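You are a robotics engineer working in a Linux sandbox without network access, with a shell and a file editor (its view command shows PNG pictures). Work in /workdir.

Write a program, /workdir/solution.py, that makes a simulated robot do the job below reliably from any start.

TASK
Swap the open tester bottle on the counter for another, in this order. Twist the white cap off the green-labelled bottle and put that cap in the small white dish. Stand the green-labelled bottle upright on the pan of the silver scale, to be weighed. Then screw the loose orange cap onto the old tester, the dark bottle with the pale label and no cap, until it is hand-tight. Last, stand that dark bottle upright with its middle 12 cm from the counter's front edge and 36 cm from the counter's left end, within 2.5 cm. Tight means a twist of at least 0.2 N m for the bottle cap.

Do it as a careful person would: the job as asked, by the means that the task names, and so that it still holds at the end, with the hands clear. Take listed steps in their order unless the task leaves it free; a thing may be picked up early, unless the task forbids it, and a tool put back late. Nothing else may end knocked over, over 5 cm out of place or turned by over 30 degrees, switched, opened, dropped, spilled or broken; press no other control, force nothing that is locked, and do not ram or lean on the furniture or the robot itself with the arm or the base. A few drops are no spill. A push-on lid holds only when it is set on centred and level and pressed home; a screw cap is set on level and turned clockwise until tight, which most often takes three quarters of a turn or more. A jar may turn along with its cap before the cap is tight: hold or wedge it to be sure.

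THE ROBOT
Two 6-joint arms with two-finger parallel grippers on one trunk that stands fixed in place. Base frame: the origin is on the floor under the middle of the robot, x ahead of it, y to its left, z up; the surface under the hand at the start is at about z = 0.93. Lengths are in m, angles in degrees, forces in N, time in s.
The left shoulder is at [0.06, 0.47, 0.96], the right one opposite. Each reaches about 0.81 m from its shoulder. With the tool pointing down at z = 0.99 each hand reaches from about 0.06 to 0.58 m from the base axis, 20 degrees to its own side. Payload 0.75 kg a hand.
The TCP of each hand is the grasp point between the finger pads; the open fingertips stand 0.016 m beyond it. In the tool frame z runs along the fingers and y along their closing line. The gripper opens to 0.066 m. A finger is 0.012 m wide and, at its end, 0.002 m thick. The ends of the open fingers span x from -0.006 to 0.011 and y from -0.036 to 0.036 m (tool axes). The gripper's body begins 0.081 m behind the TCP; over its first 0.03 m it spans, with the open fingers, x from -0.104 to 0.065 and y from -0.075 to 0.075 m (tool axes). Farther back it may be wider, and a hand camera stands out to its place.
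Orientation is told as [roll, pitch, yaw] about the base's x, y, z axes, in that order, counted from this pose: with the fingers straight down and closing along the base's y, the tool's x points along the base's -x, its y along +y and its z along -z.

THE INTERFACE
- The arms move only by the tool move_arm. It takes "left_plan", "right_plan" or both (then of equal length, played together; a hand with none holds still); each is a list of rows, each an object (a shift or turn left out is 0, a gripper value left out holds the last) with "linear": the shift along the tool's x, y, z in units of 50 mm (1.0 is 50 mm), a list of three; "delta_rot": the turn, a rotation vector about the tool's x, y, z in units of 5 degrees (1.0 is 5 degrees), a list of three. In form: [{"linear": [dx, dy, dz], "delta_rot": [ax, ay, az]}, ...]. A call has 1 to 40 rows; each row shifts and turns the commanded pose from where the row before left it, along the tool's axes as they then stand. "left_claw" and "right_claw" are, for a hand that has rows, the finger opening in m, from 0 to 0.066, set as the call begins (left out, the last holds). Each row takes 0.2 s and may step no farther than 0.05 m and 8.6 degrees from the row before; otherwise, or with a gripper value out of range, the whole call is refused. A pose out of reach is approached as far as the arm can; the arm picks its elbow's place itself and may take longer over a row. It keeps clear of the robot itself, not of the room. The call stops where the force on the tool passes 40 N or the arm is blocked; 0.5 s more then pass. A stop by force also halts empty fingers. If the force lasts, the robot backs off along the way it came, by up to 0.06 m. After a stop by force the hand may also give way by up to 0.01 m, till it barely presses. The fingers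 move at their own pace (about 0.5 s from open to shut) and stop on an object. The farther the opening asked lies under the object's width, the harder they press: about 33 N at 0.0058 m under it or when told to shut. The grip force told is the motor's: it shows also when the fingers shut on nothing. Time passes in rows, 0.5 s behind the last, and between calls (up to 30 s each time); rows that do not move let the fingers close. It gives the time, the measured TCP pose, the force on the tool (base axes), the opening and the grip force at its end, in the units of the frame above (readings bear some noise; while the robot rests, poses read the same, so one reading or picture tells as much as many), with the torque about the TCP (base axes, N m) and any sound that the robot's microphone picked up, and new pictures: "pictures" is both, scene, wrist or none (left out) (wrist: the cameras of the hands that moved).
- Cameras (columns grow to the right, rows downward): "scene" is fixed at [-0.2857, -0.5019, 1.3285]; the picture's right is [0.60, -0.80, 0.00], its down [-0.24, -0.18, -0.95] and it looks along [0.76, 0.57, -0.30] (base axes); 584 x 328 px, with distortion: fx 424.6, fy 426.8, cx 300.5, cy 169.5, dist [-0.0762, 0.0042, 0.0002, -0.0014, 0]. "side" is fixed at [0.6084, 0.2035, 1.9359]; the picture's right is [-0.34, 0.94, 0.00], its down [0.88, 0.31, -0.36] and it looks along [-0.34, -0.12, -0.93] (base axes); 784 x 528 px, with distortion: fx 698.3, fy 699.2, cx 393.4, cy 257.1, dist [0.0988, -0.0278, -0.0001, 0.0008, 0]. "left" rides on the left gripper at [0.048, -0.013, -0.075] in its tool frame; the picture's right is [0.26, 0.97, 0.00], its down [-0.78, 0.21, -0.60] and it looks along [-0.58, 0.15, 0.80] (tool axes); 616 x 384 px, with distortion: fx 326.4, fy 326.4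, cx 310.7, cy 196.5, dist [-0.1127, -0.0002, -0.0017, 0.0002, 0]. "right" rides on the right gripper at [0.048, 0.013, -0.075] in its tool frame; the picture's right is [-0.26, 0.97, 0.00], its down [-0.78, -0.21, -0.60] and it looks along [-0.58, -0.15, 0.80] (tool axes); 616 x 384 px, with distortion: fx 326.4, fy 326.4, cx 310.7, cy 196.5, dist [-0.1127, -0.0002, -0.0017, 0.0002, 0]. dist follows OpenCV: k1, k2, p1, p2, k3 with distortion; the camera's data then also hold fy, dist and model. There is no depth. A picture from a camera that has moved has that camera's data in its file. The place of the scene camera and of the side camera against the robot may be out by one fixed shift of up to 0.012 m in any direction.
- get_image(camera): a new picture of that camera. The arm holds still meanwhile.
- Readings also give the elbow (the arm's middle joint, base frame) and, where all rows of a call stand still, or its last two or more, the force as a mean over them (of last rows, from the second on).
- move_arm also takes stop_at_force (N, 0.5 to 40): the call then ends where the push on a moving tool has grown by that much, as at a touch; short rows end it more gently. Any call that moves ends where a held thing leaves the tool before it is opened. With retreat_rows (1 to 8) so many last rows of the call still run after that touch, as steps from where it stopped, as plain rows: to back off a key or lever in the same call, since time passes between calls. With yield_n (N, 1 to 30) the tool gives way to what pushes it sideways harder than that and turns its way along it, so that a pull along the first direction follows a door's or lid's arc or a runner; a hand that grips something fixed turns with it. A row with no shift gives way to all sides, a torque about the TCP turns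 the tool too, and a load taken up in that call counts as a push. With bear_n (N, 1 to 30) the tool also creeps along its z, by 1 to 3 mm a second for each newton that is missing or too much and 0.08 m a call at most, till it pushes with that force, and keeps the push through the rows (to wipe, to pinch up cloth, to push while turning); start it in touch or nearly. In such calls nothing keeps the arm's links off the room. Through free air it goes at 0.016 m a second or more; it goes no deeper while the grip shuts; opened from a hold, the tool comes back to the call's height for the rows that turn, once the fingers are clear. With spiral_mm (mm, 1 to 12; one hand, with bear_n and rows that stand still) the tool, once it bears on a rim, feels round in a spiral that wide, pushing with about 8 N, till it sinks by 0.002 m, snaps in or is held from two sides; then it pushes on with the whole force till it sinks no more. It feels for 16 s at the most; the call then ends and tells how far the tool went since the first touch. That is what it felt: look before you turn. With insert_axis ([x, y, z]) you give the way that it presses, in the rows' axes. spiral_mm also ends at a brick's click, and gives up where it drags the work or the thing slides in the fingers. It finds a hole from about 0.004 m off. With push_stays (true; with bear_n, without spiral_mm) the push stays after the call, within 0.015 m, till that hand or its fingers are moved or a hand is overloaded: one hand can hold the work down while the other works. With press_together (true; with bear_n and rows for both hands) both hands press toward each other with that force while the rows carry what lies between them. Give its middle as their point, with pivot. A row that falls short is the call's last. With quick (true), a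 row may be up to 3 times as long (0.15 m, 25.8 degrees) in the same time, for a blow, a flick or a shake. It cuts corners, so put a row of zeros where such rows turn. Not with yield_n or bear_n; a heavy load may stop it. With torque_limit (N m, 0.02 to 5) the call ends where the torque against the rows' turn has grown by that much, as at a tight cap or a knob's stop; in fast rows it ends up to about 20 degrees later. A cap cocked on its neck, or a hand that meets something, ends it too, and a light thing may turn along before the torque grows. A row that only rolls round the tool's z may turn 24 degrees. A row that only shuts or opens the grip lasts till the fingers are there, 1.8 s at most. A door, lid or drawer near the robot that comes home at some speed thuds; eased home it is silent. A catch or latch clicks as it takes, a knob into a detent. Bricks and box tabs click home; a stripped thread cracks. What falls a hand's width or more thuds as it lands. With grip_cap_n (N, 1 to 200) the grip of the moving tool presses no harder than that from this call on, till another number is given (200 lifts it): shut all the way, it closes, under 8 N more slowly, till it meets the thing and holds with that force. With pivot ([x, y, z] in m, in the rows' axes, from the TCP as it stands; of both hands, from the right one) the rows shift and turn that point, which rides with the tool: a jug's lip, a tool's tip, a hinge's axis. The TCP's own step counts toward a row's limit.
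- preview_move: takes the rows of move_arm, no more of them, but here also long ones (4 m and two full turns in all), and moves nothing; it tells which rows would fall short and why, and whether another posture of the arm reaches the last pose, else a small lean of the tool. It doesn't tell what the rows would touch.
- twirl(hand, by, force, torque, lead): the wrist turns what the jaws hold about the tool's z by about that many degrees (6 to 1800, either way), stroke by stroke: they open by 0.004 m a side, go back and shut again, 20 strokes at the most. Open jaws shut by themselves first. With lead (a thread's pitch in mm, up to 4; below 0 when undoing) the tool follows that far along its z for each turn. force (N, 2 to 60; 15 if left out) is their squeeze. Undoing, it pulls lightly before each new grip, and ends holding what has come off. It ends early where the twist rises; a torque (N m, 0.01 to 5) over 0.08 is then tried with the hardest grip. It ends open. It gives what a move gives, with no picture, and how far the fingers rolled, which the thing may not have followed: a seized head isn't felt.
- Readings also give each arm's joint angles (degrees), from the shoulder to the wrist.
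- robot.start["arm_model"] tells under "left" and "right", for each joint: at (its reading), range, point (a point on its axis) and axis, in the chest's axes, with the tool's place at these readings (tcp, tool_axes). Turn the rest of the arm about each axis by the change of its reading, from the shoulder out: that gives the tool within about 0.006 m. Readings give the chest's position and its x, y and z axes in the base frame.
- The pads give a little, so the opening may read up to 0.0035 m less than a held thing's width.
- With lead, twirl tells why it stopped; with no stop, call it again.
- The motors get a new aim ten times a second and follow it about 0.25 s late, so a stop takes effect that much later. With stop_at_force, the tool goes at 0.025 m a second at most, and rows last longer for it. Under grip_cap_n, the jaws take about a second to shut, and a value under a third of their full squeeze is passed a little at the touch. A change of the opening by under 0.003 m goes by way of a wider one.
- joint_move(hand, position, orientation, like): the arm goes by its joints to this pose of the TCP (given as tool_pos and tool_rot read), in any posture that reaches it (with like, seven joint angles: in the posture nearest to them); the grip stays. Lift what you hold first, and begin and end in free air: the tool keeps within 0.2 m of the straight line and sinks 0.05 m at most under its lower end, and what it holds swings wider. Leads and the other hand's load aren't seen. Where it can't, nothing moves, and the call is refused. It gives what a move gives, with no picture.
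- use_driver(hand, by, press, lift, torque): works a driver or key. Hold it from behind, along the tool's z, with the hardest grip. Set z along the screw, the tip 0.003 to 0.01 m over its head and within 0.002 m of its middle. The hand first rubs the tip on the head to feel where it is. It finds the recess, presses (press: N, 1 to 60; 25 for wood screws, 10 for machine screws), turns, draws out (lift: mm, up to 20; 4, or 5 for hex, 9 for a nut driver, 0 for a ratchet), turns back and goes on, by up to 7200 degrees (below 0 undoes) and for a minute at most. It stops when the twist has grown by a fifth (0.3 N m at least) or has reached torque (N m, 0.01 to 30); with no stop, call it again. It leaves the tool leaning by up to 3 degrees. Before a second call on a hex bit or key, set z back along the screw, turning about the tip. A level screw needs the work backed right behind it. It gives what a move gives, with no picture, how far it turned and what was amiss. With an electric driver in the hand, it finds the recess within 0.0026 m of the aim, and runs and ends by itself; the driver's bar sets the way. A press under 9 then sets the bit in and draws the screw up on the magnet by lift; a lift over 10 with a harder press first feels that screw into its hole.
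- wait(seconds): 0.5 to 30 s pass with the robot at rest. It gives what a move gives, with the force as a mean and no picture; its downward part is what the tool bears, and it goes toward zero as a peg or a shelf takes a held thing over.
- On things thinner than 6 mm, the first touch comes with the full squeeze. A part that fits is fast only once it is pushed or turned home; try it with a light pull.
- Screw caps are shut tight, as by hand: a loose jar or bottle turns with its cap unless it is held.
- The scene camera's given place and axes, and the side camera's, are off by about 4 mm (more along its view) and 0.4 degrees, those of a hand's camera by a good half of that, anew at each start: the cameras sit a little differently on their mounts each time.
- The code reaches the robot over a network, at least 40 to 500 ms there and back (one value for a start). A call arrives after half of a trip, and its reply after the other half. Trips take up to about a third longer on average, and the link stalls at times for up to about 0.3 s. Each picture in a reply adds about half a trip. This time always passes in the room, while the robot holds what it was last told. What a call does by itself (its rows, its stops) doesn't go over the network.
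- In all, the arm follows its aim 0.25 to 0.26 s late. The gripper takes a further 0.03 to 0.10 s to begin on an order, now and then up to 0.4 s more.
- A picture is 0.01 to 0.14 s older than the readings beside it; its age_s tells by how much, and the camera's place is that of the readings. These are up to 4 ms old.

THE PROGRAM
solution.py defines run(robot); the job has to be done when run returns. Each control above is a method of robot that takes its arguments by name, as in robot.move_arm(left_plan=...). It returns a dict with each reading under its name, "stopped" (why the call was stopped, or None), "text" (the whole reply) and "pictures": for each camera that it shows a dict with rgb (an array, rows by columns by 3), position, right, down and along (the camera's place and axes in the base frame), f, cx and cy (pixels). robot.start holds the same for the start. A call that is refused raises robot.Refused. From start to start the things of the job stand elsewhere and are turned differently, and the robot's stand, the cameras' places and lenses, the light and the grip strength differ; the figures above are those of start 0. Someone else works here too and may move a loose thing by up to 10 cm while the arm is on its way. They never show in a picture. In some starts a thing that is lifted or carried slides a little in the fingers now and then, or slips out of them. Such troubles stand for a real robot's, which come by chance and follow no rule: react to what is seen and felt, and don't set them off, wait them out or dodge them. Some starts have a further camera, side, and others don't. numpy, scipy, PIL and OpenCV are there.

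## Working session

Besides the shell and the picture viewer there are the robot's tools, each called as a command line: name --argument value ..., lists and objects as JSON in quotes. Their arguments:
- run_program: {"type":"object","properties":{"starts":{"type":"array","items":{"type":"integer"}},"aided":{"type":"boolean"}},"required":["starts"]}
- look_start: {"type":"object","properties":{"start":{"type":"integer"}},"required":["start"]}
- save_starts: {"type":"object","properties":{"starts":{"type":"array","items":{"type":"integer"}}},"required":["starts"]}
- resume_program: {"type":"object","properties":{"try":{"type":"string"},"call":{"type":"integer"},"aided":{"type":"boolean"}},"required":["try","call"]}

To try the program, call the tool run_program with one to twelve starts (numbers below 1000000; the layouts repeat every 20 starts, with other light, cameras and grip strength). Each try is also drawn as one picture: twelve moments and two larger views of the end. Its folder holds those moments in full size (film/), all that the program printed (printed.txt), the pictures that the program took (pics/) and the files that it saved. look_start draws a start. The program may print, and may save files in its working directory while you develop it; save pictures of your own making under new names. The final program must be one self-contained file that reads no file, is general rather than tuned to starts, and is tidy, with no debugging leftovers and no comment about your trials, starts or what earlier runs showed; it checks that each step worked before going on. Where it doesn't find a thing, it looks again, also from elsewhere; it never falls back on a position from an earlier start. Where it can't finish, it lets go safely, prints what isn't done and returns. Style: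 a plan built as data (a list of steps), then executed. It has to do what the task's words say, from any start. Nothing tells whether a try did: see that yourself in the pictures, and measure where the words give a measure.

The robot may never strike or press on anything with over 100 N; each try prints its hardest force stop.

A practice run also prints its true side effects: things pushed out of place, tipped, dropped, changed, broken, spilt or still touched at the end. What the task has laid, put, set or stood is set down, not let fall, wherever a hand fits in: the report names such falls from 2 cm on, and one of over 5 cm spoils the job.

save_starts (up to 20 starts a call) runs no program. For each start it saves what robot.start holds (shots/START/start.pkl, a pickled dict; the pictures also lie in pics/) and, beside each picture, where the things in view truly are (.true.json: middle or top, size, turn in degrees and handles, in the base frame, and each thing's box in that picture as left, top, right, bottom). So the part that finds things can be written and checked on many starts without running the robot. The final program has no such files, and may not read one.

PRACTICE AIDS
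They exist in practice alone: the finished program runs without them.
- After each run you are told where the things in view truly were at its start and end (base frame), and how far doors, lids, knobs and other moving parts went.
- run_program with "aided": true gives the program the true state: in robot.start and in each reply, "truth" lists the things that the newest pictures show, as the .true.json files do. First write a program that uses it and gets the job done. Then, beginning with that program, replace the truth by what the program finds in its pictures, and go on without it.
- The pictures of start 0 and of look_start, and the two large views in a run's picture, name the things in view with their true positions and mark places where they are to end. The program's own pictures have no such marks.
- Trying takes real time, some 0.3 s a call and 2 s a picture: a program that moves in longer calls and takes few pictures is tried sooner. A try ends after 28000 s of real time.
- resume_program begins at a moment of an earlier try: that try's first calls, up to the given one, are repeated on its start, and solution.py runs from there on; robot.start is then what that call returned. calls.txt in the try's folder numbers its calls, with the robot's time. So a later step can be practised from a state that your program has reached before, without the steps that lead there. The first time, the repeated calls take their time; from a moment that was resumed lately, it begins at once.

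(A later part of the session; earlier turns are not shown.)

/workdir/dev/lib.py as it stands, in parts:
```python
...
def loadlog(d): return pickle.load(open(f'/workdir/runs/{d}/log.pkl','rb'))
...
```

```bash
cd /workdir; cat src/c_est.py src/d_arm.py
```

```text
# ---------------------------------------------------------------- the joint estimate

class Belief:
    """A Gaussian belief about all unknowns: the arms' and cameras' errors and the places of things."""

    def __init__(self):
        self.x, self.mean, self.weight = np.zeros(0), np.zeros(0), np.zeros((0, 0))

    def add(self, spreads):
        """New unknowns around zero; gives their indices."""
        old, count = len(self.x), len(spreads)
        self.x, self.mean = np.r_[self.x, np.zeros(count)], np.r_[self.mean, np.zeros(count)]
        self.weight = np.pad(self.weight, (0, count))
        self.weight[old:, old:] = np.diag(np.maximum(spreads, 1e-6) ** -2.0)
        return np.arange(old, old + count)

    def fit(self, sightings, tolerance, keep=False):
        """Robust Gauss-Newton steps; with `keep` the sightings become part of the belief."""
        for _ in range(4):
            weight, pull = self.weight.copy(), self.weight @ (self.mean - self.x)
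            for sighting in sightings:
                misses, slopes, index = sighting.linearised()
                trust = sighting.strength / sighting.shape.noise ** 2 / (1 + (misses / tolerance) ** 2)
                np.add.at(weight, np.ix_(index, index), slopes.T @ (slopes * trust[:, None]))
                np.add.at(pull, index, -slopes.T @ (misses * trust))
            self.x = self.x + np.linalg.solve(weight, pull)
        if keep:
            self.mean, self.weight = self.x.copy(), weight


class Frame:
    """A pose within a parent frame (or the base frame), with six unknowns: a small turn and a shift."""

    def __init__(self, belief, axes, origin, index, parent=None):
        self.belief, self.axes, self.origin, self.index, self.parent = belief, axes, np.array(origin, float), index, parent

    def within(self, parent):
        return Frame(self.belief, self.axes, self.origin, self.index, parent)

    def local(self):
        x = self.belief.x[self.index]
        return turn(x[:3]) @ self.axes, self.origin + x[3:]

    def pose(self):
        return self.chain()[:2]

    def chain(self):
        """Axes, origin, the unknowns it depends on, and the twist about the base's origin for each."""
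        outer, start, index, twists = self.parent.chain() if self.parent else (np.eye(3), 0, [], np.zeros((0, 6)))
        axes, origin = self.local()
        origin = start + outer @ origin
        own = np.block([[outer.T, np.cross(origin, outer.T)], [np.zeros((3, 3)), outer.T]])
        return outer @ axes, origin, np.r_[index, self.index].astype(int), np.vstack([twists, own])


class HandFrame:
    """The true pose of a hand at one moment: its joints' readings, the arm's errors and a little play."""

    def __init__(self, arm):
        self.arm, self.joints, self.opening = arm, arm.joints, arm.opening
        self.play = arm.belief.add(JOINT_PLAY)
        self.index = np.r_[arm.errors, self.play]
        self.basis = np.hstack([arm.error_basis(self.joints), np.eye(6)])

    def pose(self):
        return self.chain()[:2]

    def chain(self):
        axes, origin, spins, pivots = self.arm.forward(self.joints + self.basis @ self.arm.belief.x[self.index])
        return axes, origin, self.index, self.basis.T @ np.hstack([spins, np.cross(pivots, spins)])


def sample(image, pixels):
    pixels = pixels.astype(np.float32)
    return cv2.remap(image, pixels[..., 0], pixels[..., 1], cv2.INTER_LINEAR)


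class Picture:
    """One picture with its camera's frame, and the search for outlines in it."""

    def __init__(self, shot, frame):
        self.frame, self.rgb = frame, shot["rgb"]
        self.focal = np.array([shot["f"], shot.get("fy", shot["f"])])
        self.centre = np.array([shot["cx"], shot["cy"]])
        self.bend = np.array(shot.get("dist", np.zeros(5)), float)
        colours = self.rgb.astype(np.float32)
        light = colours.mean(2)
        colours /= np.maximum(np.median(colours[light >= np.percentile(light, 75)], 0), 1)
        red, green, blue = np.moveaxis(colours, 2, 0)
        self.channels = [colours.mean(2), green - red, red - blue]
        self.slopes = {blur: [self.slope(c, blur) for c in self.channels] for blur in (0.8, 1.8)}
        self.clear = np.pad(np.ones(np.array(light.shape) - 6, np.float32), 3)
        self.solids = []

    @staticmethod
    def slope(channel, blur):
        """The gradient, scaled so that a sharp step gives about its height."""
        smooth = cv2.GaussianBlur(channel, (0, 0), blur)
        gain = 2.5 * np.hypot(blur, 1.0) / 8
        return np.dstack([cv2.Sobel(smooth, cv2.CV_32F, 1, 0), cv2.Sobel(smooth, cv2.CV_32F, 0, 1)]) * np.float32(gain)

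    def pixels(self, seen):
        """Where points, given in the camera's axes, show; those out of view go far outside."""
        depth = np.maximum(seen[..., 2], 1e-3)
        x, y = seen[..., 0] / depth, seen[..., 1] / depth
        k1, k2, p1, p2, k3 = self.bend
        r2 = x * x + y * y
        gain = 1 + r2 * (k1 + r2 * (k2 + r2 * k3))
        bent = np.stack([x * gain + 2 * p1 * x * y + p2 * (r2 + 2 * x * x),
                         y * gain + p1 * (r2 + 2 * y * y) + 2 * p2 * x * y], -1)
        return np.where(r2[..., None] < 2.4, bent * self.focal + self.centre, -1e4)

    def relative(self, pose):
        """A pose in the camera's axes."""
        axes, origin = self.frame.pose()
        return axes.T @ pose[0], (pose[1] - origin) @ axes

    def mask(self, shape, pose):
        """Leave out the part of the picture that this solid, close to the lens, covers."""
        axes, origin = self.relative(pose)
        height, width = self.clear.shape
        grid = np.mgrid[2:height:4, 2:width:4][::-1].transpose(1, 2, 0).astype(float)
        lens = np.array([[self.focal[0], 0, self.centre[0]], [0, self.focal[1], self.centre[1]], [0, 0, 1]])
        flat = cv2.undistortPoints(grid.reshape(-1, 1, 2), lens, self.bend).reshape(grid.shape)
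        rays = np.dstack([flat, np.ones(grid.shape[:2])])
        covered = np.zeros(grid.shape[:2], bool)
        for depth in np.arange(0.015, 0.115, 0.002):
            covered |= shape.holds((rays * depth - origin) @ axes, -0.0008)
        covered = cv2.resize(covered.astype(np.uint8), (width, height), interpolation=cv2.INTER_NEAREST)
        self.clear = self.clear * (1 - cv2.dilate(covered, np.ones((5, 5), np.uint8)))

    def outline(self, shape, pose, own=None):
        """The outline points of a shape at that pose which no solid hides."""
        axes, origin = pose
        eye = self.frame.pose()[1]
        points = shape.outline((eye - origin) @ axes)
        at = points["at"] @ axes.T + origin
        steps = np.minimum(np.r_[0.002:0.02:0.002, 0.02:0.22:0.006], norm(eye - at)[:, None])
        rays = at[:, None] + unit(eye - at)[:, None] * steps[..., None]
        shown = np.ones(len(at), bool)
        for solid, (turned, base) in [(shape, pose)] + [(s, p) for name, s, p in self.solids if name != own]:
            shown &= ~solid.holds((rays - base) @ turned).any(1)
        return points[shown]

    def place(self, points, pose):
        """Camera coordinates, pixels and outward normals of outline points."""
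        axes, origin = self.relative(pose)
        seen = points["at"] @ axes.T + origin
        pixels = self.pixels(seen)
        along = unit(self.pixels(seen + 1e-4 * points["along"] @ axes.T) - pixels)
        normals = along[:, ::-1] * [-1, 1]
        outward = self.pixels(seen + 1e-4 * points["out"] @ axes.T) - pixels
        return seen, pixels, normals * np.sign((outward * normals).sum(1))[:, None]

    def response(self, points, pixels, normals, blur):
        """How well each pixel (one row a point) looks like that point's edge; 1 is as expected."""
        slope = np.zeros(pixels.shape, np.float32)
        for channel in set(points["channel"]):
            rows = points["channel"] == channel
            slope[rows] = sample(self.slopes[blur][channel], pixels[rows])
        across = (slope[..., 0] * normals[:, :1] + slope[..., 1] * normals[:, 1:]) * np.sign(points["step"])[:, None]
        along = slope[..., 0] * normals[:, 1:] - slope[..., 1] * normals[:, :1]
        return np.where(points["signed"][:, None], across, abs(across)) / abs(points["step"])[:, None], \
            abs(along) / abs(points["step"])[:, None]

    def scores(self, points, pose, shifts, masked=True):
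        """How well the outline fits at each of these shifts (base axes)."""
        seen, _, normals = self.place(points, pose)
        pixels = self.pixels(seen[:, None] + (shifts @ self.frame.pose()[0])[None])
        across, along = self.response(points, pixels, normals, 1.8)
        clear = sample(self.clear, pixels) if masked else np.ones(across.shape)
        return (np.clip(across - along, 0, 1) * clear).sum(0) / (clear.sum(0) + 0.35 * (1 - clear).sum(0) + 3)

    def search(self, shape, pose, reach, own=None):
        """The best places for a shape within a level reach (x, y) of a pose, as (score, pose)."""
        axes, middle = pose
        eye = self.frame.pose()[1]
        counts = np.ceil(np.asarray(reach) / 0.03).astype(int)
        half = reach / counts
        found = []
        for cell in np.ndindex(*counts):
            origin = middle + np.r_[(2 * np.array(cell) + 1 - counts) * half, 0]
            pixel = self.pixels(self.relative((axes, origin))[1])
            if (abs(pixel - self.centre) > self.centre + 0.09 * self.focal / norm(origin - eye)).any():
                continue
            points = self.outline(shape, (axes, origin), own)
            if len(points) < 10:
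                continue
            points = points[::1 + len(points) // 60]
            step = max(2.5 * norm(origin - eye) / self.focal[0], 0.0008)
            x, y = np.meshgrid(*(np.linspace(-h, h, 2 + int(2 * h / step)) for h in half))
            shifts = np.c_[x.ravel(), y.ravel(), np.zeros(x.size)]
            scores = self.scores(points, (axes, origin), shifts)
            found.append((scores.max(), (axes, origin + shifts[scores.argmax()])))
        return sorted(found, key=lambda f: -f[0])


class Sighting:
    """A shape's outline points matched to edges in one picture."""

    def __init__(self, picture, shape, name, frame=None, masked=True):
        self.picture, self.shape, self.name, self.frame, self.masked = picture, shape, name, frame, masked
        self.quality, self.count = 0.0, 0

    def match(self, reach, pose=None):
        """Find each point's edge within `reach` pixels of where the pose puts it."""
        picture, pose = self.picture, pose or self.frame.pose()
        points = picture.outline(self.shape, pose, self.name)
        _, pixels, normals = picture.place(points, pose)
        shown = (pixels > 3).all(1) & (pixels < np.array(picture.clear.shape[::-1]) - 4).all(1)
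        if self.masked and shown.any():
            shown &= sample(picture.clear, pixels[None])[0] > 0.9
        points, pixels, normals = points[shown], pixels[shown], normals[shown]
        self.points, self.edges, self.normals, self.strength = points, pixels, normals, np.zeros(len(points))
        self.quality, self.count, self.shown = 0.0, 0, len(points)
        if not len(points):
            return self
        offsets = np.arange(-reach - 0.5, reach + 0.6, 0.5)
        across, along = picture.response(points, pixels[:, None] + normals[:, None] * offsets[:, None], normals, 0.8)
        before, here, after = across[:, :-2], across[:, 1:-1], across[:, 2:]
        peaks = np.where((here >= before) & (here > after) & (here > 1.2 * along[:, 1:-1]), np.minimum(here, 1), 0)
        best = np.arange(len(points)), (peaks * np.exp(-0.5 * (offsets[1:-1] / reach) ** 2)).argmax(1)
        bow = np.minimum(before[best] - 2 * here[best] + after[best], -1e-6)
        offset = offsets[1:-1][best[1]] + np.clip(0.25 * (before[best] - after[best]) / bow, -0.25, 0.25)
        self.edges = pixels + normals * offset[:, None]
        self.strength = np.where(peaks[best] > 0.3, peaks[best], 0)
        close = self.strength * (abs(offset) < 1.6)
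        self.count, self.quality = int((close > 0).sum()), close.sum() / (len(points) + 4)
        return self

    def slopes(self, pose):
        """Each point's miss in pixels, and how it changes with a twist about the base's origin."""
        axes, origin = self.picture.frame.pose()
        at = self.points["at"] @ pose[0].T + pose[1]
        seen = (at - origin) @ axes
        pixels = self.picture.pixels(seen)
        change = (self.picture.pixels(seen[:, None] + 1e-5 * axes) - pixels[:, None]) / 1e-5
        gradient = (change * self.normals[:, None]).sum(2)
        return ((pixels - self.edges) * self.normals).sum(1), np.hstack([np.cross(at, gradient), gradient])

    def linearised(self):
        axes, origin, index, twists = self.frame.chain()
        _, _, camera_index, camera_twists = self.picture.frame.chain()
        misses, slopes = self.slopes((axes, origin))
        return misses, slopes @ np.vstack([twists, -camera_twists]).T, np.r_[index, camera_index]

    def snap(self, pose, spreads, reaches=(5, 3, 2)):
        """Fit the pose to this picture alone, within these spreads of turn and shift; gives that pose."""
        axes, origin = pose
        moved = np.zeros(6)
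        for reach in reaches:
            self.match(reach, (axes, origin))
            for _ in range(2):
                misses, slopes = self.slopes((axes, origin))
                slopes[:, :3] -= np.cross(origin, slopes[:, 3:])
                trust = self.strength / (1 + (misses / (0.35 * reach)) ** 2)
                prior = np.maximum(spreads, 1e-6) ** -2.0
                step = np.linalg.solve(slopes.T @ (slopes * trust[:, None]) + np.diag(prior),
                                       -slopes.T @ (misses * trust) - prior * moved)
                axes, origin, moved = turn(step[:3]) @ axes, origin + step[3:], moved + step
        self.match(reaches[-1], (axes, origin))
        return axes, origin


# ---------------------------------------------------------------- the arms

JOINTS = [0, 1, 3, 4, 5, 6]  # of the seven readings; the third is no real joint
JOINT_OFFSET = np.array([0.6, 0.8, 1.0, 2.0, 2.0, 3.0]) * DEG  # spreads of the readings' errors
JOINT_SAG = np.array([0.15, 0.3, 1.0, 1.0]) * DEG  # of the second to fifth joint, for each N m of weight
JOINT_PLAY = np.array([0.1, 0.15, 0.15, 0.3, 0.3, 0.4]) * DEG
# Friction leaves a joint behind its aim by about this much, moving up and down its scale.
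LAG_UP = np.array([0.12, 0.0, 0.1, 0.15, 0.2, 0.3]) * DEG
LAG_DOWN = np.array([-0.12, -1.7, -0.6, -0.15, -0.2, -0.3]) * DEG
STILL = {"linear": [0, 0, 0], "delta_rot": [0, 0, 0]}


def shot_pose(shot):
    return squared_up(np.array([shot["right"], shot["down"], shot["along"]], float).T), np.array(shot["position"], float)


def tool_pose(reply, name):
    axes = Rotation.from_euler("xyz", reply[name + "_tool_rot"], degrees=True).as_matrix() @ TOOL_DOWN
    return axes, np.array(reply[name + "_tool_pos"], float)


class Kinematics:
    """An arm's geometry, and its true pose as the readings and the belief give it."""

    def __init__(self, start, name, belief):
        model, chest = start["arm_model"][name], np.array(start["chest position"])
        self.name, self.belief = name, belief
        self.home = np.radians(model["at"])[JOINTS]
        self.limits = np.radians(model["range"])[JOINTS]
        self.pivots, self.spins = np.array(model["point"])[JOINTS] + chest, unit(np.array(model["axis"])[JOINTS])
        self.home_pose = squared_up(np.transpose(model["tool_axes"])), model["tcp"] + chest
        self.shoulder = self.pivots[1]
        self.hand_length = norm(self.home_pose[1] - self.pivots[4])
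        self.span = norm(self.pivots[2] - self.shoulder) + norm(self.pivots[4] - self.pivots[2])
        self.errors = belief.add(np.r_[JOINT_OFFSET, JOINT_SAG])
        self.joints, self.frame = self.home, None
        self.read(start)
        (axes, origin), (eye_axes, eye) = tool_pose(start, name), shot_pose(start["pictures"][name])
        self.camera = Frame(belief, axes.T @ eye_axes, (eye - origin) @ axes, belief.add([0.25 * DEG] * 3 + [0.0025] * 3))

    def read(self, reply):
        """Take in a reply's readings; the tool's position refines the rounded joint angles."""
        joints = np.radians(reply[self.name + "_joint angles"])[JOINTS]
        _, origin, spins, pivots = self.forward(joints)
        levers = np.cross(spins, origin - pivots)
        self.joints = joints + levers @ np.linalg.solve(levers.T @ levers + 0.03 * np.eye(3),
                                                        tool_pose(reply, self.name)[1] - origin)
        self.opening, self.grip = reply[self.name + "_gripper_width"], reply[self.name + "_gripper_force"]

    def forward(self, joints):
        """The tool's axes and origin at these joint angles, and each joint's axis and a point on it."""
        axes, shift, spins, pivots = np.eye(3), np.zeros(3), [], []
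        for spin, pivot, angle in zip(self.spins, self.pivots, joints - self.home):
            spins.append(axes @ spin)
            pivots.append(axes @ pivot + shift)
            axes = axes @ turn(spin * angle)
            shift = pivots[-1] - axes @ pivot
        return axes @ self.home_pose[0], axes @ self.home_pose[1] + shift, np.array(spins), np.array(pivots)

    def inverse(self, pose, joints):
        """The joint angles near those given that put the tool at this pose."""
        for _ in range(25):
            axes, origin, spins, pivots = self.forward(joints)
            miss = np.r_[0.1 * cv2.Rodrigues(pose[0] @ axes.T)[0].ravel(), pose[1] - origin]
            if norm(miss) < 5e-5:
                break
            slopes = np.hstack([0.1 * spins, np.cross(spins, origin - pivots)])
            joints = joints + np.clip(np.linalg.solve(slopes @ slopes.T + 2e-5 * np.eye(6), slopes @ miss), -0.4, 0.4)
        return joints

    def error_basis(self, joints):
        """How each of the arm's unknown errors bends each joint: fixed offsets, and sag under the links' weight."""
        axes, origin, spins, pivots = self.forward(joints)
        weights = [(8, (pivots[1] + pivots[2]) / 2, 1), (12, (pivots[2] + pivots[4]) / 2, 2), (7, origin - 0.1 * axes[:, 2], 4)]
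        basis = np.eye(6, 10)
        for j in range(1, 5):
            basis[j, 5 + j] = sum(np.cross(at - pivots[j], -load * EZ) @ spins[j] for load, at, last in weights if j <= last)
        return basis

    def hand(self):
        """The hand's frame now; it is the same frame for as long as the arm has not moved."""
        if self.frame is None or abs(self.frame.joints - self.joints).max() > 0.15 * DEG:
            self.frame = HandFrame(self)
        self.frame.opening = self.opening
        return self.frame

    def error(self, joints):
        """True less read joint angles; the play found in the last picture holds near that posture."""
        error = self.error_basis(joints) @ self.belief.x[self.errors]
        if self.frame is not None:
            error += self.belief.x[self.frame.play] * np.exp(-(norm((joints - self.frame.joints)[:5]) / (25 * DEG)) ** 2)
        return error

    def pose(self):
        return self.forward(self.joints + self.error(self.joints))[:2]
```

```bash
cd /workdir; cat dev/core.py dev/lib.py dev/ba.py dev/xbase.py
```

```text
import glob,sys,types
def build(parts=None):
    return ''.join(open(f).read() for f in sorted(glob.glob('/workdir/src/*.py')) if parts is None or f.split('/')[-1][0] in parts)
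def mod(parts=None):
    src=build(parts); open('/workdir/dev/_m.py','w').write(src); sys.modules.pop('_m',None); sys.dont_write_bytecode=True
    import _m; return _m
import pickle,json,glob,numpy as np,cv2
from scipy.spatial.transform import Rotation as Rot
from scipy.optimize import least_squares
np.set_printoptions(precision=4,suppress=True,linewidth=170)
def load(i): return pickle.load(open(f'/workdir/shots/{i}/start.pkl','rb'))
def truth(i,c): return json.load(open(f'/workdir/shots/{i}/pics/000_{c}.true.json'))['things']
def camR(p):
    R=np.array([p['right'],p['down'],p['along']],float).T
    u,_,v=np.linalg.svd(R); return u@v
def proj(p,X,R=None,t=None):
    R=camR(p) if R is None else R; t=np.array(p['position']) if t is None else t
    c=(np.asarray(X,float)-t)@R
    x,y=c[...,0]/c[...,2],c[...,1]/c[...,2]
    k1,k2,p1,p2,k3=p['dist']; r2=x*x+y*y; s=1+k1*r2+k2*r2*r2+k3*r2**3
    xd=x*s+2*p1*x*y+p2*(r2+2*x*x); yd=y*s+p1*(r2+2*y*y)+2*p2*x*y
    return np.stack([p['f']*xd+p['cx'],p['fy']*yd+p['cy']],-1)
def ray(p,uv):
    K=np.array([[p['f'],0,p['cx']],[0,p['fy'],p['cy']],[0,0,1]])
    n=cv2.undistortPointsIter(np.asarray(uv,float).reshape(-1,1,2),K,np.array(p['dist']),None,None,(3,50,1e-9)).reshape(-1,2)
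    return np.c_[n,np.ones(len(n))]
def onz(p,uv,z):
    d=ray(p,uv)@camR(p).T; t=np.array(p['position'])
    return t+d*((z-t[2])/d[:,2])[:,None]
A=np.linspace(0,2*np.pi,48,endpoint=False)
def ring(c,r,z): return np.c_[c[0]+r*np.cos(A),c[1]+r*np.sin(A),np.full(len(A),z)]
def gam(im,g=0.6): return (255*(im/255.)**g).astype(np.uint8)
def loadlog(d): return pickle.load(open(f'/workdir/runs/{d}/log.pkl','rb'))
def sheet(ims,name,cols=4,w=480,labels=None):
    out=[]
    for i,im in enumerate(ims):
        im=cv2.resize(np.ascontiguousarray(im[:,:,::-1]),(w,int(w*im.shape[0]/im.shape[1])),interpolation=cv2.INTER_AREA if w<im.shape[1] else cv2.INTER_CUBIC)
        cv2.putText(im,str(labels[i] if labels else i),(5,18),0,0.55,(0,255,255),2); out.append(im)
    h=max(i.shape[0] for i in out)
    out=[cv2.copyMakeBorder(i,0,h-i.shape[0],0,0,0) for i in out]
    while len(out)%cols: out.append(out[0]*0)
    cv2.imwrite(f'/workdir/v/{name}.png',np.vstack([np.hstack(out[j:j+cols]) for j in range(0,len(out),cols)]))
import sys;sys.path.insert(0,'/workdir/dev')
import core,lib,time
m=core.mod('abcd')
from _m import *
np.set_printoptions(precision=2,suppress=True,linewidth=170)
SAMPLE=Shape([(0,.0235),(.06,.0235),(.07,.0205),(.086,.0205)],[('band',.003,.0235,WARM,.3),('band',.05,.0235,WARM,-.3)],[(.006,.047,.0235,WARM,-.3)],noise=2)
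def things(T,B):
    W={}
    for t in T:
        k={'spirulina bottle':GREEN_CAPPED,'lutein bottle':DARK_OPEN,'sample bottle':SAMPLE,'sample dish':DISH}.get(t['name'])
        if t['name']=='bottle cap' and t['centre'][2]<.94: k=ORANGE_CAP
        if k: W[t['name'][:8]+str(t['centre'][1])*(k is SAMPLE)]=(k,Frame(B,np.eye(3),np.r_[t['centre'][:2],.93],B.add([0,0,0]+[.002 if k is DISH else .0003]*2+[0])))
        if t['name']=='scale pan':
            c=np.array(t['top']); W['scale']=(SCALE,Frame(B,np.eye(3),[c[0]-.018,c[1],.93],B.add([0,0,0,.0003,.0003,0])))
            W['counter']=(Counter(),Frame(B,np.eye(3),[c[0]-.268,c[1]+.14,.93],B.add([0,0,0,.0003,.0003,0])))
    return W
def draw(p,S,z=2):
    im=cv2.resize(lib.gam(p.rgb,.7),None,fx=z,fy=z,interpolation=cv2.INTER_CUBIC)
    im[cv2.resize(p.clear,None,fx=z,fy=z)<.5,2]+=40
    for s in S:
        if s.picture is not p or not len(s.points): continue
        for u,w in zip(p.place(s.points,s.frame.pose())[1],s.strength): cv2.circle(im,tuple(int(round(a*16)) for a in (u+.5)*z-.5),22,(255,0,0) if w else (255,255,0),-1,cv2.LINE_AA,4)
    return im
def process(d,verbose=True):
    L=lib.loadlog(d); st=L[0][2]; B=Belief(); W=things(st['truth'],B); A={h:Kinematics(st,h,B) for h in('left','right')}
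    S=[];P=[]
    for i,(n,a,r) in enumerate(L):
        for h,shot in r['pictures'].items():
            if h not in A or h+'_tool_pos' not in r: continue
            arm=A[h]; arm.read(r); H=arm.hand(); p=Picture(shot,arm.camera.within(H)); p.i,p.h,p.H=i,h,H
            F=Fingers(arm.opening); f=Sighting(p,F,'f',H,masked=False)
            pose=H.pose(); g=np.mgrid[-3:4,-3:4,-3:4].reshape(3,-1).T*.0015
            sc=p.scores(p.outline(F,pose),pose,g,False); f.snap((pose[0],pose[1]+g[sc.argmax()]),[.004]*3+[.003]*3)
            ss=[f] if f.quality>.4 else []
            B.fit(S[-40:]+ss,2); p.mask(F,H.pose())
            p.solids=[(k,s,fr.pose()) for k,(s,fr) in W.items()]
            first=sum(q.h==h for q in P)<3
            for k,(s,fr) in W.items():
                o=Sighting(p,s,k,fr)
                if k=='counter':
                    if first: continue
                    o.snap(fr.pose(),[.01]*3+[.005]*3,(8,4,2))
                else:
                    c=p.search(s,fr.pose(),np.array([.029,.029]) if first else np.array([.012,.012]),k)
                    if not c or c[0][0]<.25: continue
                    o.snap(c[0][1],[.04]*3+[.004]*3)
                if o.quality>.4 and o.count>14: ss.append(o)
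            S+=ss; P.append(p); B.fit(S,4); B.fit(S,1.5)
    for rng in(3,2):
        for s in S: s.match(rng)
        B.fit(S,1)
    return B,A,W,S,P
if __name__=='__main__':
  stats={}
  for d in sys.argv[1:]:
    t=time.time(); B,A,W,S,P=process(d); print(d,time.time()-t)
    for h,a in A.items(): print(h,'off',B.x[a.errors]/DEG,'mount',B.x[a.camera.index[:3]]/DEG,B.x[a.camera.index[3:]]*1e3)
    for p in P:
        H=p.H; q=H.joints; t0=H.arm.forward(q+H.arm.error_basis(q)@B.x[H.arm.errors]); t1=H.pose()
        print(p.i,p.h[0],'play',B.x[H.play]/DEG,'mm',((t1[1]-t0[1])*1e3).round(1),' '.join(f'{s.name[:3]}{s.quality*10:.0f}' for s in S if s.picture is p))
    for s in S:
        if s.name=='f' or not len(s.points): continue
        mi,sl=s.slopes(s.frame.pose()); R=s.frame.pose()[0]; pt=s.points
        for j in np.where(s.strength>0)[0]:
            stats.setdefault((s.name[:8],pt['tag'][j]),[]).append((mi[j],sl[j,3:]@unit(pt['at'][j]*[1,1,0]),sl[j,5],s.strength[j],pt['at'][j,2],norm(pt['at'][j,:2])))
    lib.sheet([draw(p,S) for p in P if p.i in(0,9,17,24,28,30)][:6],'a',2,900)
  for k in sorted(stats):
    a=np.array(stats[k]); w=a[:,3]/(1+a[:,0]**2); X=a[:,1:3]*1e-3
    x=np.linalg.solve(X.T@(X*w[:,None])+np.eye(2)*2,-X.T@(a[:,0]*w)); print(k,len(a),'z,r',a[0,4:]*1e3,'dr,dz mm',x,'rms',a[:,0].std().round(2),'str',a[:,3].mean().round(2))
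import numpy as np, pickle, time
from scipy.spatial.transform import Rotation as Rot
np.set_printoptions(precision=4,suppress=True,linewidth=170)
R0=np.diag([-1.,1,-1])
SH={'left':np.array([.06,.47,.96]),'right':np.array([.06,-.47,.96])}
LOG=[]
def rec(name,args,r):
    LOG.append((name,args,r))
def dump():
    pickle.dump(LOG,open('log.pkl','wb'))
def pose(r,h):
    return np.array(r[h+'_tool_pos']),Rot.from_euler('xyz',r[h+'_tool_rot'],degrees=True).as_matrix()@R0
def orient(h,p,tilt,spin=0):
    az=np.arctan2(p[1]-SH[h][1],p[0]-SH[h][0])
    return Rot.from_euler('z',az).as_matrix()@Rot.from_euler('y',-tilt,degrees=True).as_matrix()@R0@Rot.from_euler('z',spin,degrees=True).as_matrix()
def rows(p0,Ra,p1,Rb,step=.03,ang=7):
    rv=Rot.from_matrix(Ra.T@Rb).as_rotvec()
    n=int(max(1,np.ceil(np.linalg.norm(p1-p0)/step),np.ceil(np.degrees(np.linalg.norm(rv))/ang)))
    out=[]
    for i in range(n):
        R=Ra@Rot.from_rotvec(rv*i/n).as_matrix()
        out.append({'linear':(R.T@(p1-p0)/n/.05).tolist(),'delta_rot':(np.degrees(rv)/n/5).tolist()})
    return out
Z={'linear':[0,0,0],'delta_rot':[0,0,0]}
class X:
    def __init__(s,robot):
        s.robot=robot; s.r=robot.start; rec('start',{},s.r)
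        s.cmd={h:pose(s.r,h) for h in SH}
    def call(s,name,**k):
        s.r=getattr(s.robot,name)(**k); rec(name,k,s.r); return s.r
    def go(s,h,p,R,still=2,step=.03,frm='cmd',**k):
        p=np.array(p,float)
        a=s.cmd[h] if frm=='cmd' else pose(s.r,h)
        pl=rows(*a,p,R,step)+[Z]*still
        while len(pl)>40:
            s.call('move_arm',**{h+'_plan':pl[:36]}); pl=pl[36:]
        s.call('move_arm',**{h+'_plan':pl},**k)
        s.cmd[h]=(p,R)
        q,Q=pose(s.r,h)
        print(h,'t',s.r['t'],'aim',p,'err mm',((q-p)*1e3).round(1),'deg',Rot.from_matrix(Q@R.T).as_rotvec(degrees=True).round(1),s.r['stopped'],'F',s.r[h+'_ft_force'],'M',s.r[h+'_moment'],s.r[h+'_joint angles'],s.r[h+'_gripper_width'])
        return s.r
import cv2
J=[0,1,3,4,5,6]
def rot(v): return cv2.Rodrigues(np.asarray(v,float))[0]
def logr(R): return Rot.from_matrix(R).as_rotvec()
class Kin:
    def __init__(s,start,h):
        m=start['arm_model'][h]; s.at=np.radians(np.array(m['at'])[J]); s.pt=np.array(m['point'])[J]+start['chest position']; a=np.array(m['axis'])[J]; s.ax=a/np.linalg.norm(a,axis=1)[:,None]
        s.p=np.array(m['tcp'])+start['chest position']; u,_,v=np.linalg.svd(np.array(m['tool_axes']).T); s.R=u@v
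    def fk(s,q):
        R=np.eye(3);t=np.zeros(3);A=[];P=[]
        for i in range(6):
            A.append(R@s.ax[i]);P.append(R@s.pt[i]+t)
            Q=rot(s.ax[i]*(q[i]-s.at[i])); t=R@(s.pt[i]-Q@s.pt[i])+t; R=R@Q
        p=R@s.p+t;A=np.array(A);P=np.array(P)
        return p,R@s.R,np.r_[A.T,np.cross(A,p-P).T],P
    def ik(s,p,R,q):
        q=q.copy()
        for _ in range(30):
            a,B,Jm,_=s.fk(q); e=np.r_[logr(R@B.T),p-a]
            q+=np.linalg.solve(Jm.T@Jm+1e-4*np.eye(6),Jm.T@e)
        return q
def joints(r,h): return np.radians(np.array(r[h+'_joint angles'])[J])
def rpy(R): return Rot.from_matrix(R@R0).as_euler('xyz',degrees=True).tolist()
```

View /workdir/start0/pics/000_scene.png

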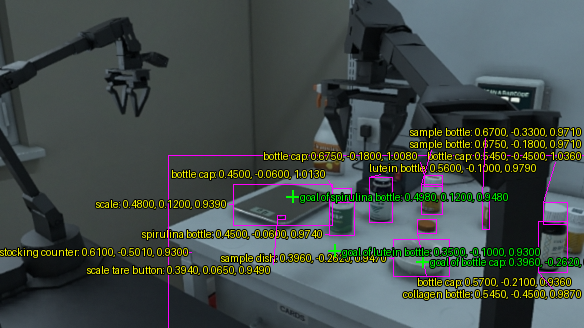

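View /workdir/start0/pics/000_side.png

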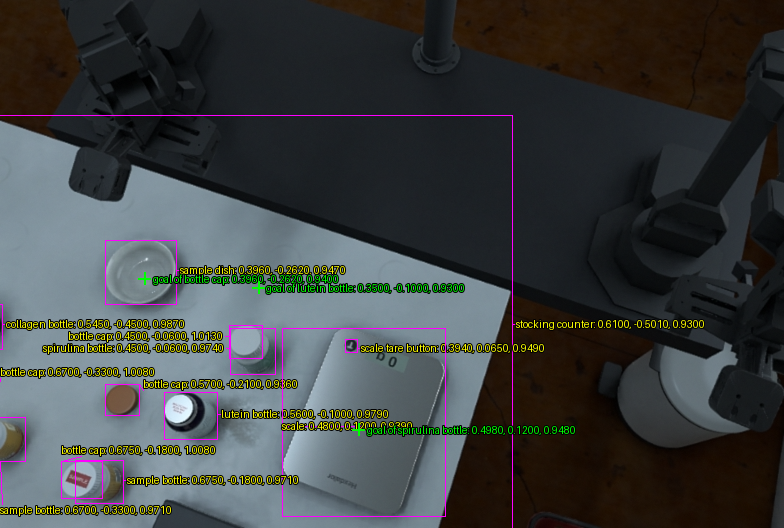

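```bash
cd /workdir; cat solution.py; python3 - <<'E'
import sys; sys.path.insert(0,'dev')
import lib
L=lib.loadlog('004_start0')
print(L[0][2]['arm_model'])
print(L[1][2]['text'])
print(L[1][2].keys())
for t in lib.loadlog('003_start0')[0][2]['truth']: print(t)
E
```

```text
import numpy as np, pickle, time
from scipy.spatial.transform import Rotation as Rot
np.set_printoptions(precision=4,suppress=True,linewidth=170)
R0=np.diag([-1.,1,-1])
SH={'left':np.array([.06,.47,.96]),'right':np.array([.06,-.47,.96])}
LOG=[]
def rec(name,args,r):
    LOG.append((name,args,r))
def dump():
    pickle.dump(LOG,open('log.pkl','wb'))
def pose(r,h):
    return np.array(r[h+'_tool_pos']),Rot.from_euler('xyz',r[h+'_tool_rot'],degrees=True).as_matrix()@R0
def orient(h,p,tilt,spin=0):
    az=np.arctan2(p[1]-SH[h][1],p[0]-SH[h][0])
    return Rot.from_euler('z',az).as_matrix()@Rot.from_euler('y',-tilt,degrees=True).as_matrix()@R0@Rot.from_euler('z',spin,degrees=True).as_matrix()
def rows(p0,Ra,p1,Rb,step=.03,ang=7):
    rv=Rot.from_matrix(Ra.T@Rb).as_rotvec()
    n=int(max(1,np.ceil(np.linalg.norm(p1-p0)/step),np.ceil(np.degrees(np.linalg.norm(rv))/ang)))
    out=[]
    for i in range(n):
        R=Ra@Rot.from_rotvec(rv*i/n).as_matrix()
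        out.append({'linear':(R.T@(p1-p0)/n/.05).tolist(),'delta_rot':(np.degrees(rv)/n/5).tolist()})
    return out
Z={'linear':[0,0,0],'delta_rot':[0,0,0]}
class X:
    def __init__(s,robot):
        s.robot=robot; s.r=robot.start; rec('start',{},s.r)
        s.cmd={h:pose(s.r,h) for h in SH}
    def call(s,name,**k):
        s.r=getattr(s.robot,name)(**k); rec(name,k,s.r); return s.r
    def go(s,h,p,R,still=2,step=.03,frm='cmd',**k):
        p=np.array(p,float)
        a=s.cmd[h] if frm=='cmd' else pose(s.r,h)
        pl=rows(*a,p,R,step)+[Z]*still
        while len(pl)>40:
            s.call('move_arm',**{h+'_plan':pl[:36]}); pl=pl[36:]
        s.call('move_arm',**{h+'_plan':pl},**k)
        s.cmd[h]=(p,R)
        q,Q=pose(s.r,h)
        print(h,'t',s.r['t'],'aim',p,'err mm',((q-p)*1e3).round(1),'deg',Rot.from_matrix(Q@R.T).as_rotvec(degrees=True).round(1),s.r['stopped'],'F',s.r[h+'_ft_force'],'M',s.r[h+'_moment'],s.r[h+'_joint angles'],s.r[h+'_gripper_width'])
        return s.r
import cv2
J=[0,1,3,4,5,6]
def rot(v): return cv2.Rodrigues(np.asarray(v,float))[0]
def logr(R): return Rot.from_matrix(R).as_rotvec()
class Kin:
    def __init__(s,start,h):
        m=start['arm_model'][h]; s.at=np.radians(np.array(m['at'])[J]); s.pt=np.array(m['point'])[J]+start['chest position']; a=np.array(m['axis'])[J]; s.ax=a/np.linalg.norm(a,axis=1)[:,None]
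        s.p=np.array(m['tcp'])+start['chest position']; u,_,v=np.linalg.svd(np.array(m['tool_axes']).T); s.R=u@v
    def fk(s,q):
        R=np.eye(3);t=np.zeros(3);A=[];P=[]
        for i in range(6):
            A.append(R@s.ax[i]);P.append(R@s.pt[i]+t)
            Q=rot(s.ax[i]*(q[i]-s.at[i])); t=R@(s.pt[i]-Q@s.pt[i])+t; R=R@Q
        p=R@s.p+t;A=np.array(A);P=np.array(P)
        return p,R@s.R,np.r_[A.T,np.cross(A,p-P).T],P
    def ik(s,p,R,q):
        q=q.copy()
        for _ in range(30):
            a,B,Jm,_=s.fk(q); e=np.r_[logr(R@B.T),p-a]
            q+=np.linalg.solve(Jm.T@Jm+1e-4*np.eye(6),Jm.T@e)
        return q
def joints(r,h): return np.radians(np.array(r[h+'_joint angles'])[J])
def rpy(R): return Rot.from_matrix(R@R0).as_euler('xyz',degrees=True).tolist()
def run(robot):
    x=X(robot)
    def jm(h,p,R):
        x.call('joint_move',hand=h,position=list(map(float,p)),orientation=rpy(R)); x.cmd[h]=(np.array(p),R)
        print('jm',h,x.r['t'],x.r['stopped'],x.r[h+'_tool_pos'],p,x.r[h+'_joint angles'])
    def note(r): return [l for l in r['text'].split('\n') if not l.startswith(('left_','right_','chest','t:'))]
    try:
        for h,p in (('right',(.34,-.55,1.05)),('left',(.30,.08,1.08))):
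            jm(h,p,orient(h,p,0,0))
            for w in (.066,.05,.035,.02,0):
                x.go(h,*x.cmd[h],still=4,pictures='wrist',**{h+'_claw':w})
            x.go(h,*x.cmd[h],still=3,**{h+'_claw':.05})
        # friction staircase
        h='right'; p=np.array([.33,-.12,1.10]); jm(h,p,orient(h,p,0,0)); K=Kin(robot.start,h); q0=K.ik(*x.cmd[h],joints(x.r,h))
        for k in [0,.5,1,1.5,2,1.5,1,.5,0,-.5,-1,-1.5,-1,-.5,0,.5,1]:
            qc=q0+np.radians([.3,1,.6,.5,.5,.5])*k*np.array([1,1,-1,1,1,1]); f=K.fk(qc)
            x.call('move_arm',right_plan=rows(*x.cmd[h],f[0],f[1])+[Z]); x.cmd[h]=f[:2]
            print('stair',k,np.degrees(qc-q0).round(2),np.degrees(joints(x.r,h)-q0).round(2),x.r[h+'_ft_force'])
        jm('right',(.3,-.3,1.12),orient('right',(.3,-.3,1.12),0,0))
        W=np.array([.33,-.12,1.0])
        jm('left',W+[0,0,.06],orient('left',W,78,0))
        for th in (12,20):
          x.go('left',W,orient('left',W,90-th,0),still=3)
          pl,Rl=pose(x.r,'left'); print('holder',pl,rpy(Rl))
          top=pl+[0,0,.11]
          x.go('right',top,orient('right',top,0,0),pictures='both')
          for sp in range(-170,171,20):
            R=orient('right',top,0,sp); d=R.T@(SH['left']-top); phi=np.degrees(np.arctan2(d[1],d[0]))
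            plan=[{'linear':[0,0,0],'delta_rot':[0,0,sp/5]}]+[{'linear':[0,0,.003/.05],'delta_rot':[0,0,0]}]*30
            r=robot.preview_move(right_plan=plan)
            print(th,sp,round(phi),[t[:230] for t in note(r)])
          x.go('right',top+[0,-.1,0],orient('right',top,0,0))
    finally: dump()
{'left': {'at': [-0.02, -18.65, 0.0, 88.44, -0.09, 110.72, 0.05], 'range': [[-175.0, 175.0], [-104.0, 70.0], [0.0, 0.0], [2.0, 178.0], [-175.0, 175.0], [-105.0, 126.0], [-175.0, 175.0]], 'point': [[0.06, 0.47, -0.0481], [0.06, 0.47, 0.0], [0.06, 0.47, 0.0], [0.0205, 0.47, 0.3033], [0.2082, 0.47, 0.3724], [0.302, 0.4701, 0.4069], [0.3011, 0.4702, 0.3022]], 'axis': [[0.0, 0.0, -1.0], [-0.0003, 1.0, 0.0], [0.0, 0.0, 0.0], [-0.0003, 1.0, 0.0], [-0.9385, -0.0003, -0.3454], [-0.0008, 1.0, 0.0014], [0.009, -0.0014, 1.0]], 'slides': [False, False, False, False, False, False, False], 'tcp': [0.3003, 0.4704, 0.2072], 'tool_axes': [[-1.0, -0.0026, 0.0082], [-0.0026, 1.0, 0.0015], [-0.0082, 0.0014, -1.0]]}, 'right': {'at': [49.48, 6.59, 0.0, 59.95, -0.01, 113.96, 49.36], 'range': [[-175.0, 175.0], [-104.0, 70.0], [0.0, 0.0], [2.0, 178.0], [-175.0, 175.0], [-105.0, 126.0], [-175.0, 175.0]], 'point': [[0.06, -0.47, -0.048], [0.06, -0.47, 0.0], [0.06, -0.47, 0.0], [0.1208, -0.3988, 0.2912], [0.24, -0.2594, 0.3708], [0.2996, -0.1896, 0.4106], [0.2991, -0.1904, 0.3059]], 'axis': [[0.0, 0.0, 1.0], [-0.7601, 0.6498, 0.0], [0.0, 0.0, 0.0], [-0.7601, 0.6498, 0.0], [0.596, 0.6973, 0.3981], [-0.7601, 0.6498, -0.0002], [-0.0055, -0.0067, -1.0]], 'slides': [False, False, False, False, False, False, False], 'tcp': [0.2986, -0.191, 0.2109], 'tool_axes': [[-1.0, -0.0012, 0.0047], [-0.0012, 1.0, -0.0067], [-0.0047, -0.0067, -1.0]]}}
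t: 2.0
left_tool_pos: [0.3001, 0.4704, 1.1672]
left_tool_rot: [0.1, 0.5, 0.1]
left_ft_force: [-0.6, 0.6, 0.4]
left_moment: [0.04, 0.02, 0.03]
left_gripper_width: 0.066
left_gripper_force: 0.1
left_joint angles: [0.0, -18.7, 0.0, 88.4, -0.1, 110.7, 0.1]
left_elbow: [0.019, 0.4684, 1.264]
right_tool_pos: [0.3418, -0.5498, 1.0418]
right_tool_rot: [-0.1, 1.9, -15.8]
right_ft_force: [13.8, -2.2, 4.1]
right_moment: [-0.02, 0.36, 0.01]
right_gripper_width: 0.0657
right_gripper_force: 0.1
right_joint angles: [-15.7, -11.1, 0.0, 105.8, -0.1, 87.3, 0.0]
right_elbow: [0.0612, -0.4701, 1.2662]
chest position: [-0.0001, 0.0, 0.96]
chest axes: [[1.0, 0.0, 0.0], [0.0, 1.0, 0.0], [0.0, 0.0, 1.0]]
dict_keys(['stopped', 'text', 't', 'left_tool_pos', 'left_tool_rot', 'left_ft_force', 'left_moment', 'left_gripper_width', 'left_gripper_force', 'left_joint angles', 'left_elbow', 'right_tool_pos', 'right_tool_rot', 'right_ft_force', 'right_moment', 'right_gripper_width', 'right_gripper_force', 'right_joint angles', 'right_elbow', 'chest position', 'chest axes', 'truth', 'pictures'])
{'name': 'spirulina bottle', 'centre': [0.45, -0.06, 0.974], 'size': [0.052, 0.052, 0.088], 'yaw': -90.0, 'tilt': 0, 'foot_top_z': [0.93, 1.018]}
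{'name': 'bottle cap', 'centre': [0.45, -0.06, 1.013], 'size': [0.041, 0.041, 0.018], 'yaw': -90.0, 'tilt': 0, 'foot_top_z': [1.004, 1.022]}
{'name': 'sample dish', 'centre': [0.396, -0.262, 0.947], 'size': [0.1, 0.098, 0.035], 'yaw': 54.0, 'tilt': 0, 'foot_top_z': [0.93, 0.965]}
{'name': 'scale pan', 'top': [0.498, 0.12, 0.948], 'size': [0.146, 0.14], 'yaw': -90.0}
{'name': 'lutein bottle', 'centre': [0.56, -0.1, 0.979], 'size': [0.051, 0.051, 0.097], 'yaw': -90.0, 'tilt': 0, 'foot_top_z': [0.93, 1.027]}
{'name': 'stocking counter', 'top': [0.61, -0.501, 0.93], 'size': [1.46, 0.72], 'yaw': -90.0}
{'name': 'scale tare button', 'centre': [0.394, 0.065, 0.949], 'handles': [[0.394, 0.065, 0.951]], 'moves': 'slides', 'axis': [0.0, 0.0, -1.0], 'now': -0.0, 'shut_open': [0.0, 0.002]}
{'name': 'bottle cap', 'centre': [0.57, -0.21, 0.936], 'size': [0.041, 0.041, 0.013], 'yaw': -90.0, 'tilt': 0, 'foot_top_z': [0.93, 0.943]}
{'name': 'bottle cap', 'centre': [0.545, -0.45, 1.036], 'size': [0.049, 0.049, 0.021], 'yaw': -30.0, 'tilt': 0, 'foot_top_z': [1.026, 1.047]}
{'name': 'collagen bottle', 'centre': [0.545, -0.45, 0.987], 'size': [0.062, 0.062, 0.113], 'yaw': -30.0, 'tilt': 0, 'foot_top_z': [0.93, 1.043]}
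{'name': 'bottle cap', 'centre': [0.675, -0.18, 1.008], 'size': [0.041, 0.041, 0.016], 'yaw': 66.0, 'tilt': 0, 'foot_top_z': [1.0, 1.016]}
{'name': 'scale', 'centre': [0.48, 0.12, 0.939], 'size': [0.17, 0.22, 0.018], 'yaw': -90.0, 'tilt': 0, 'foot_top_z': [0.93, 0.948]}
{'name': 'bottle cap', 'centre': [0.67, -0.33, 1.008], 'size': [0.041, 0.041, 0.016], 'yaw': -80.0, 'tilt': 0, 'foot_top_z': [1.0, 1.016]}
{'name': 'sample bottle', 'centre': [0.675, -0.18, 0.971], 'size': [0.047, 0.047, 0.082], 'yaw': 66.0, 'tilt': 0, 'foot_top_z': [0.93, 1.012]}
{'name': 'sample bottle', 'centre': [0.67, -0.33, 0.971], 'size': [0.047, 0.047, 0.082], 'yaw': -80.0, 'tilt': 0, 'foot_top_z': [0.93, 1.012]}
```

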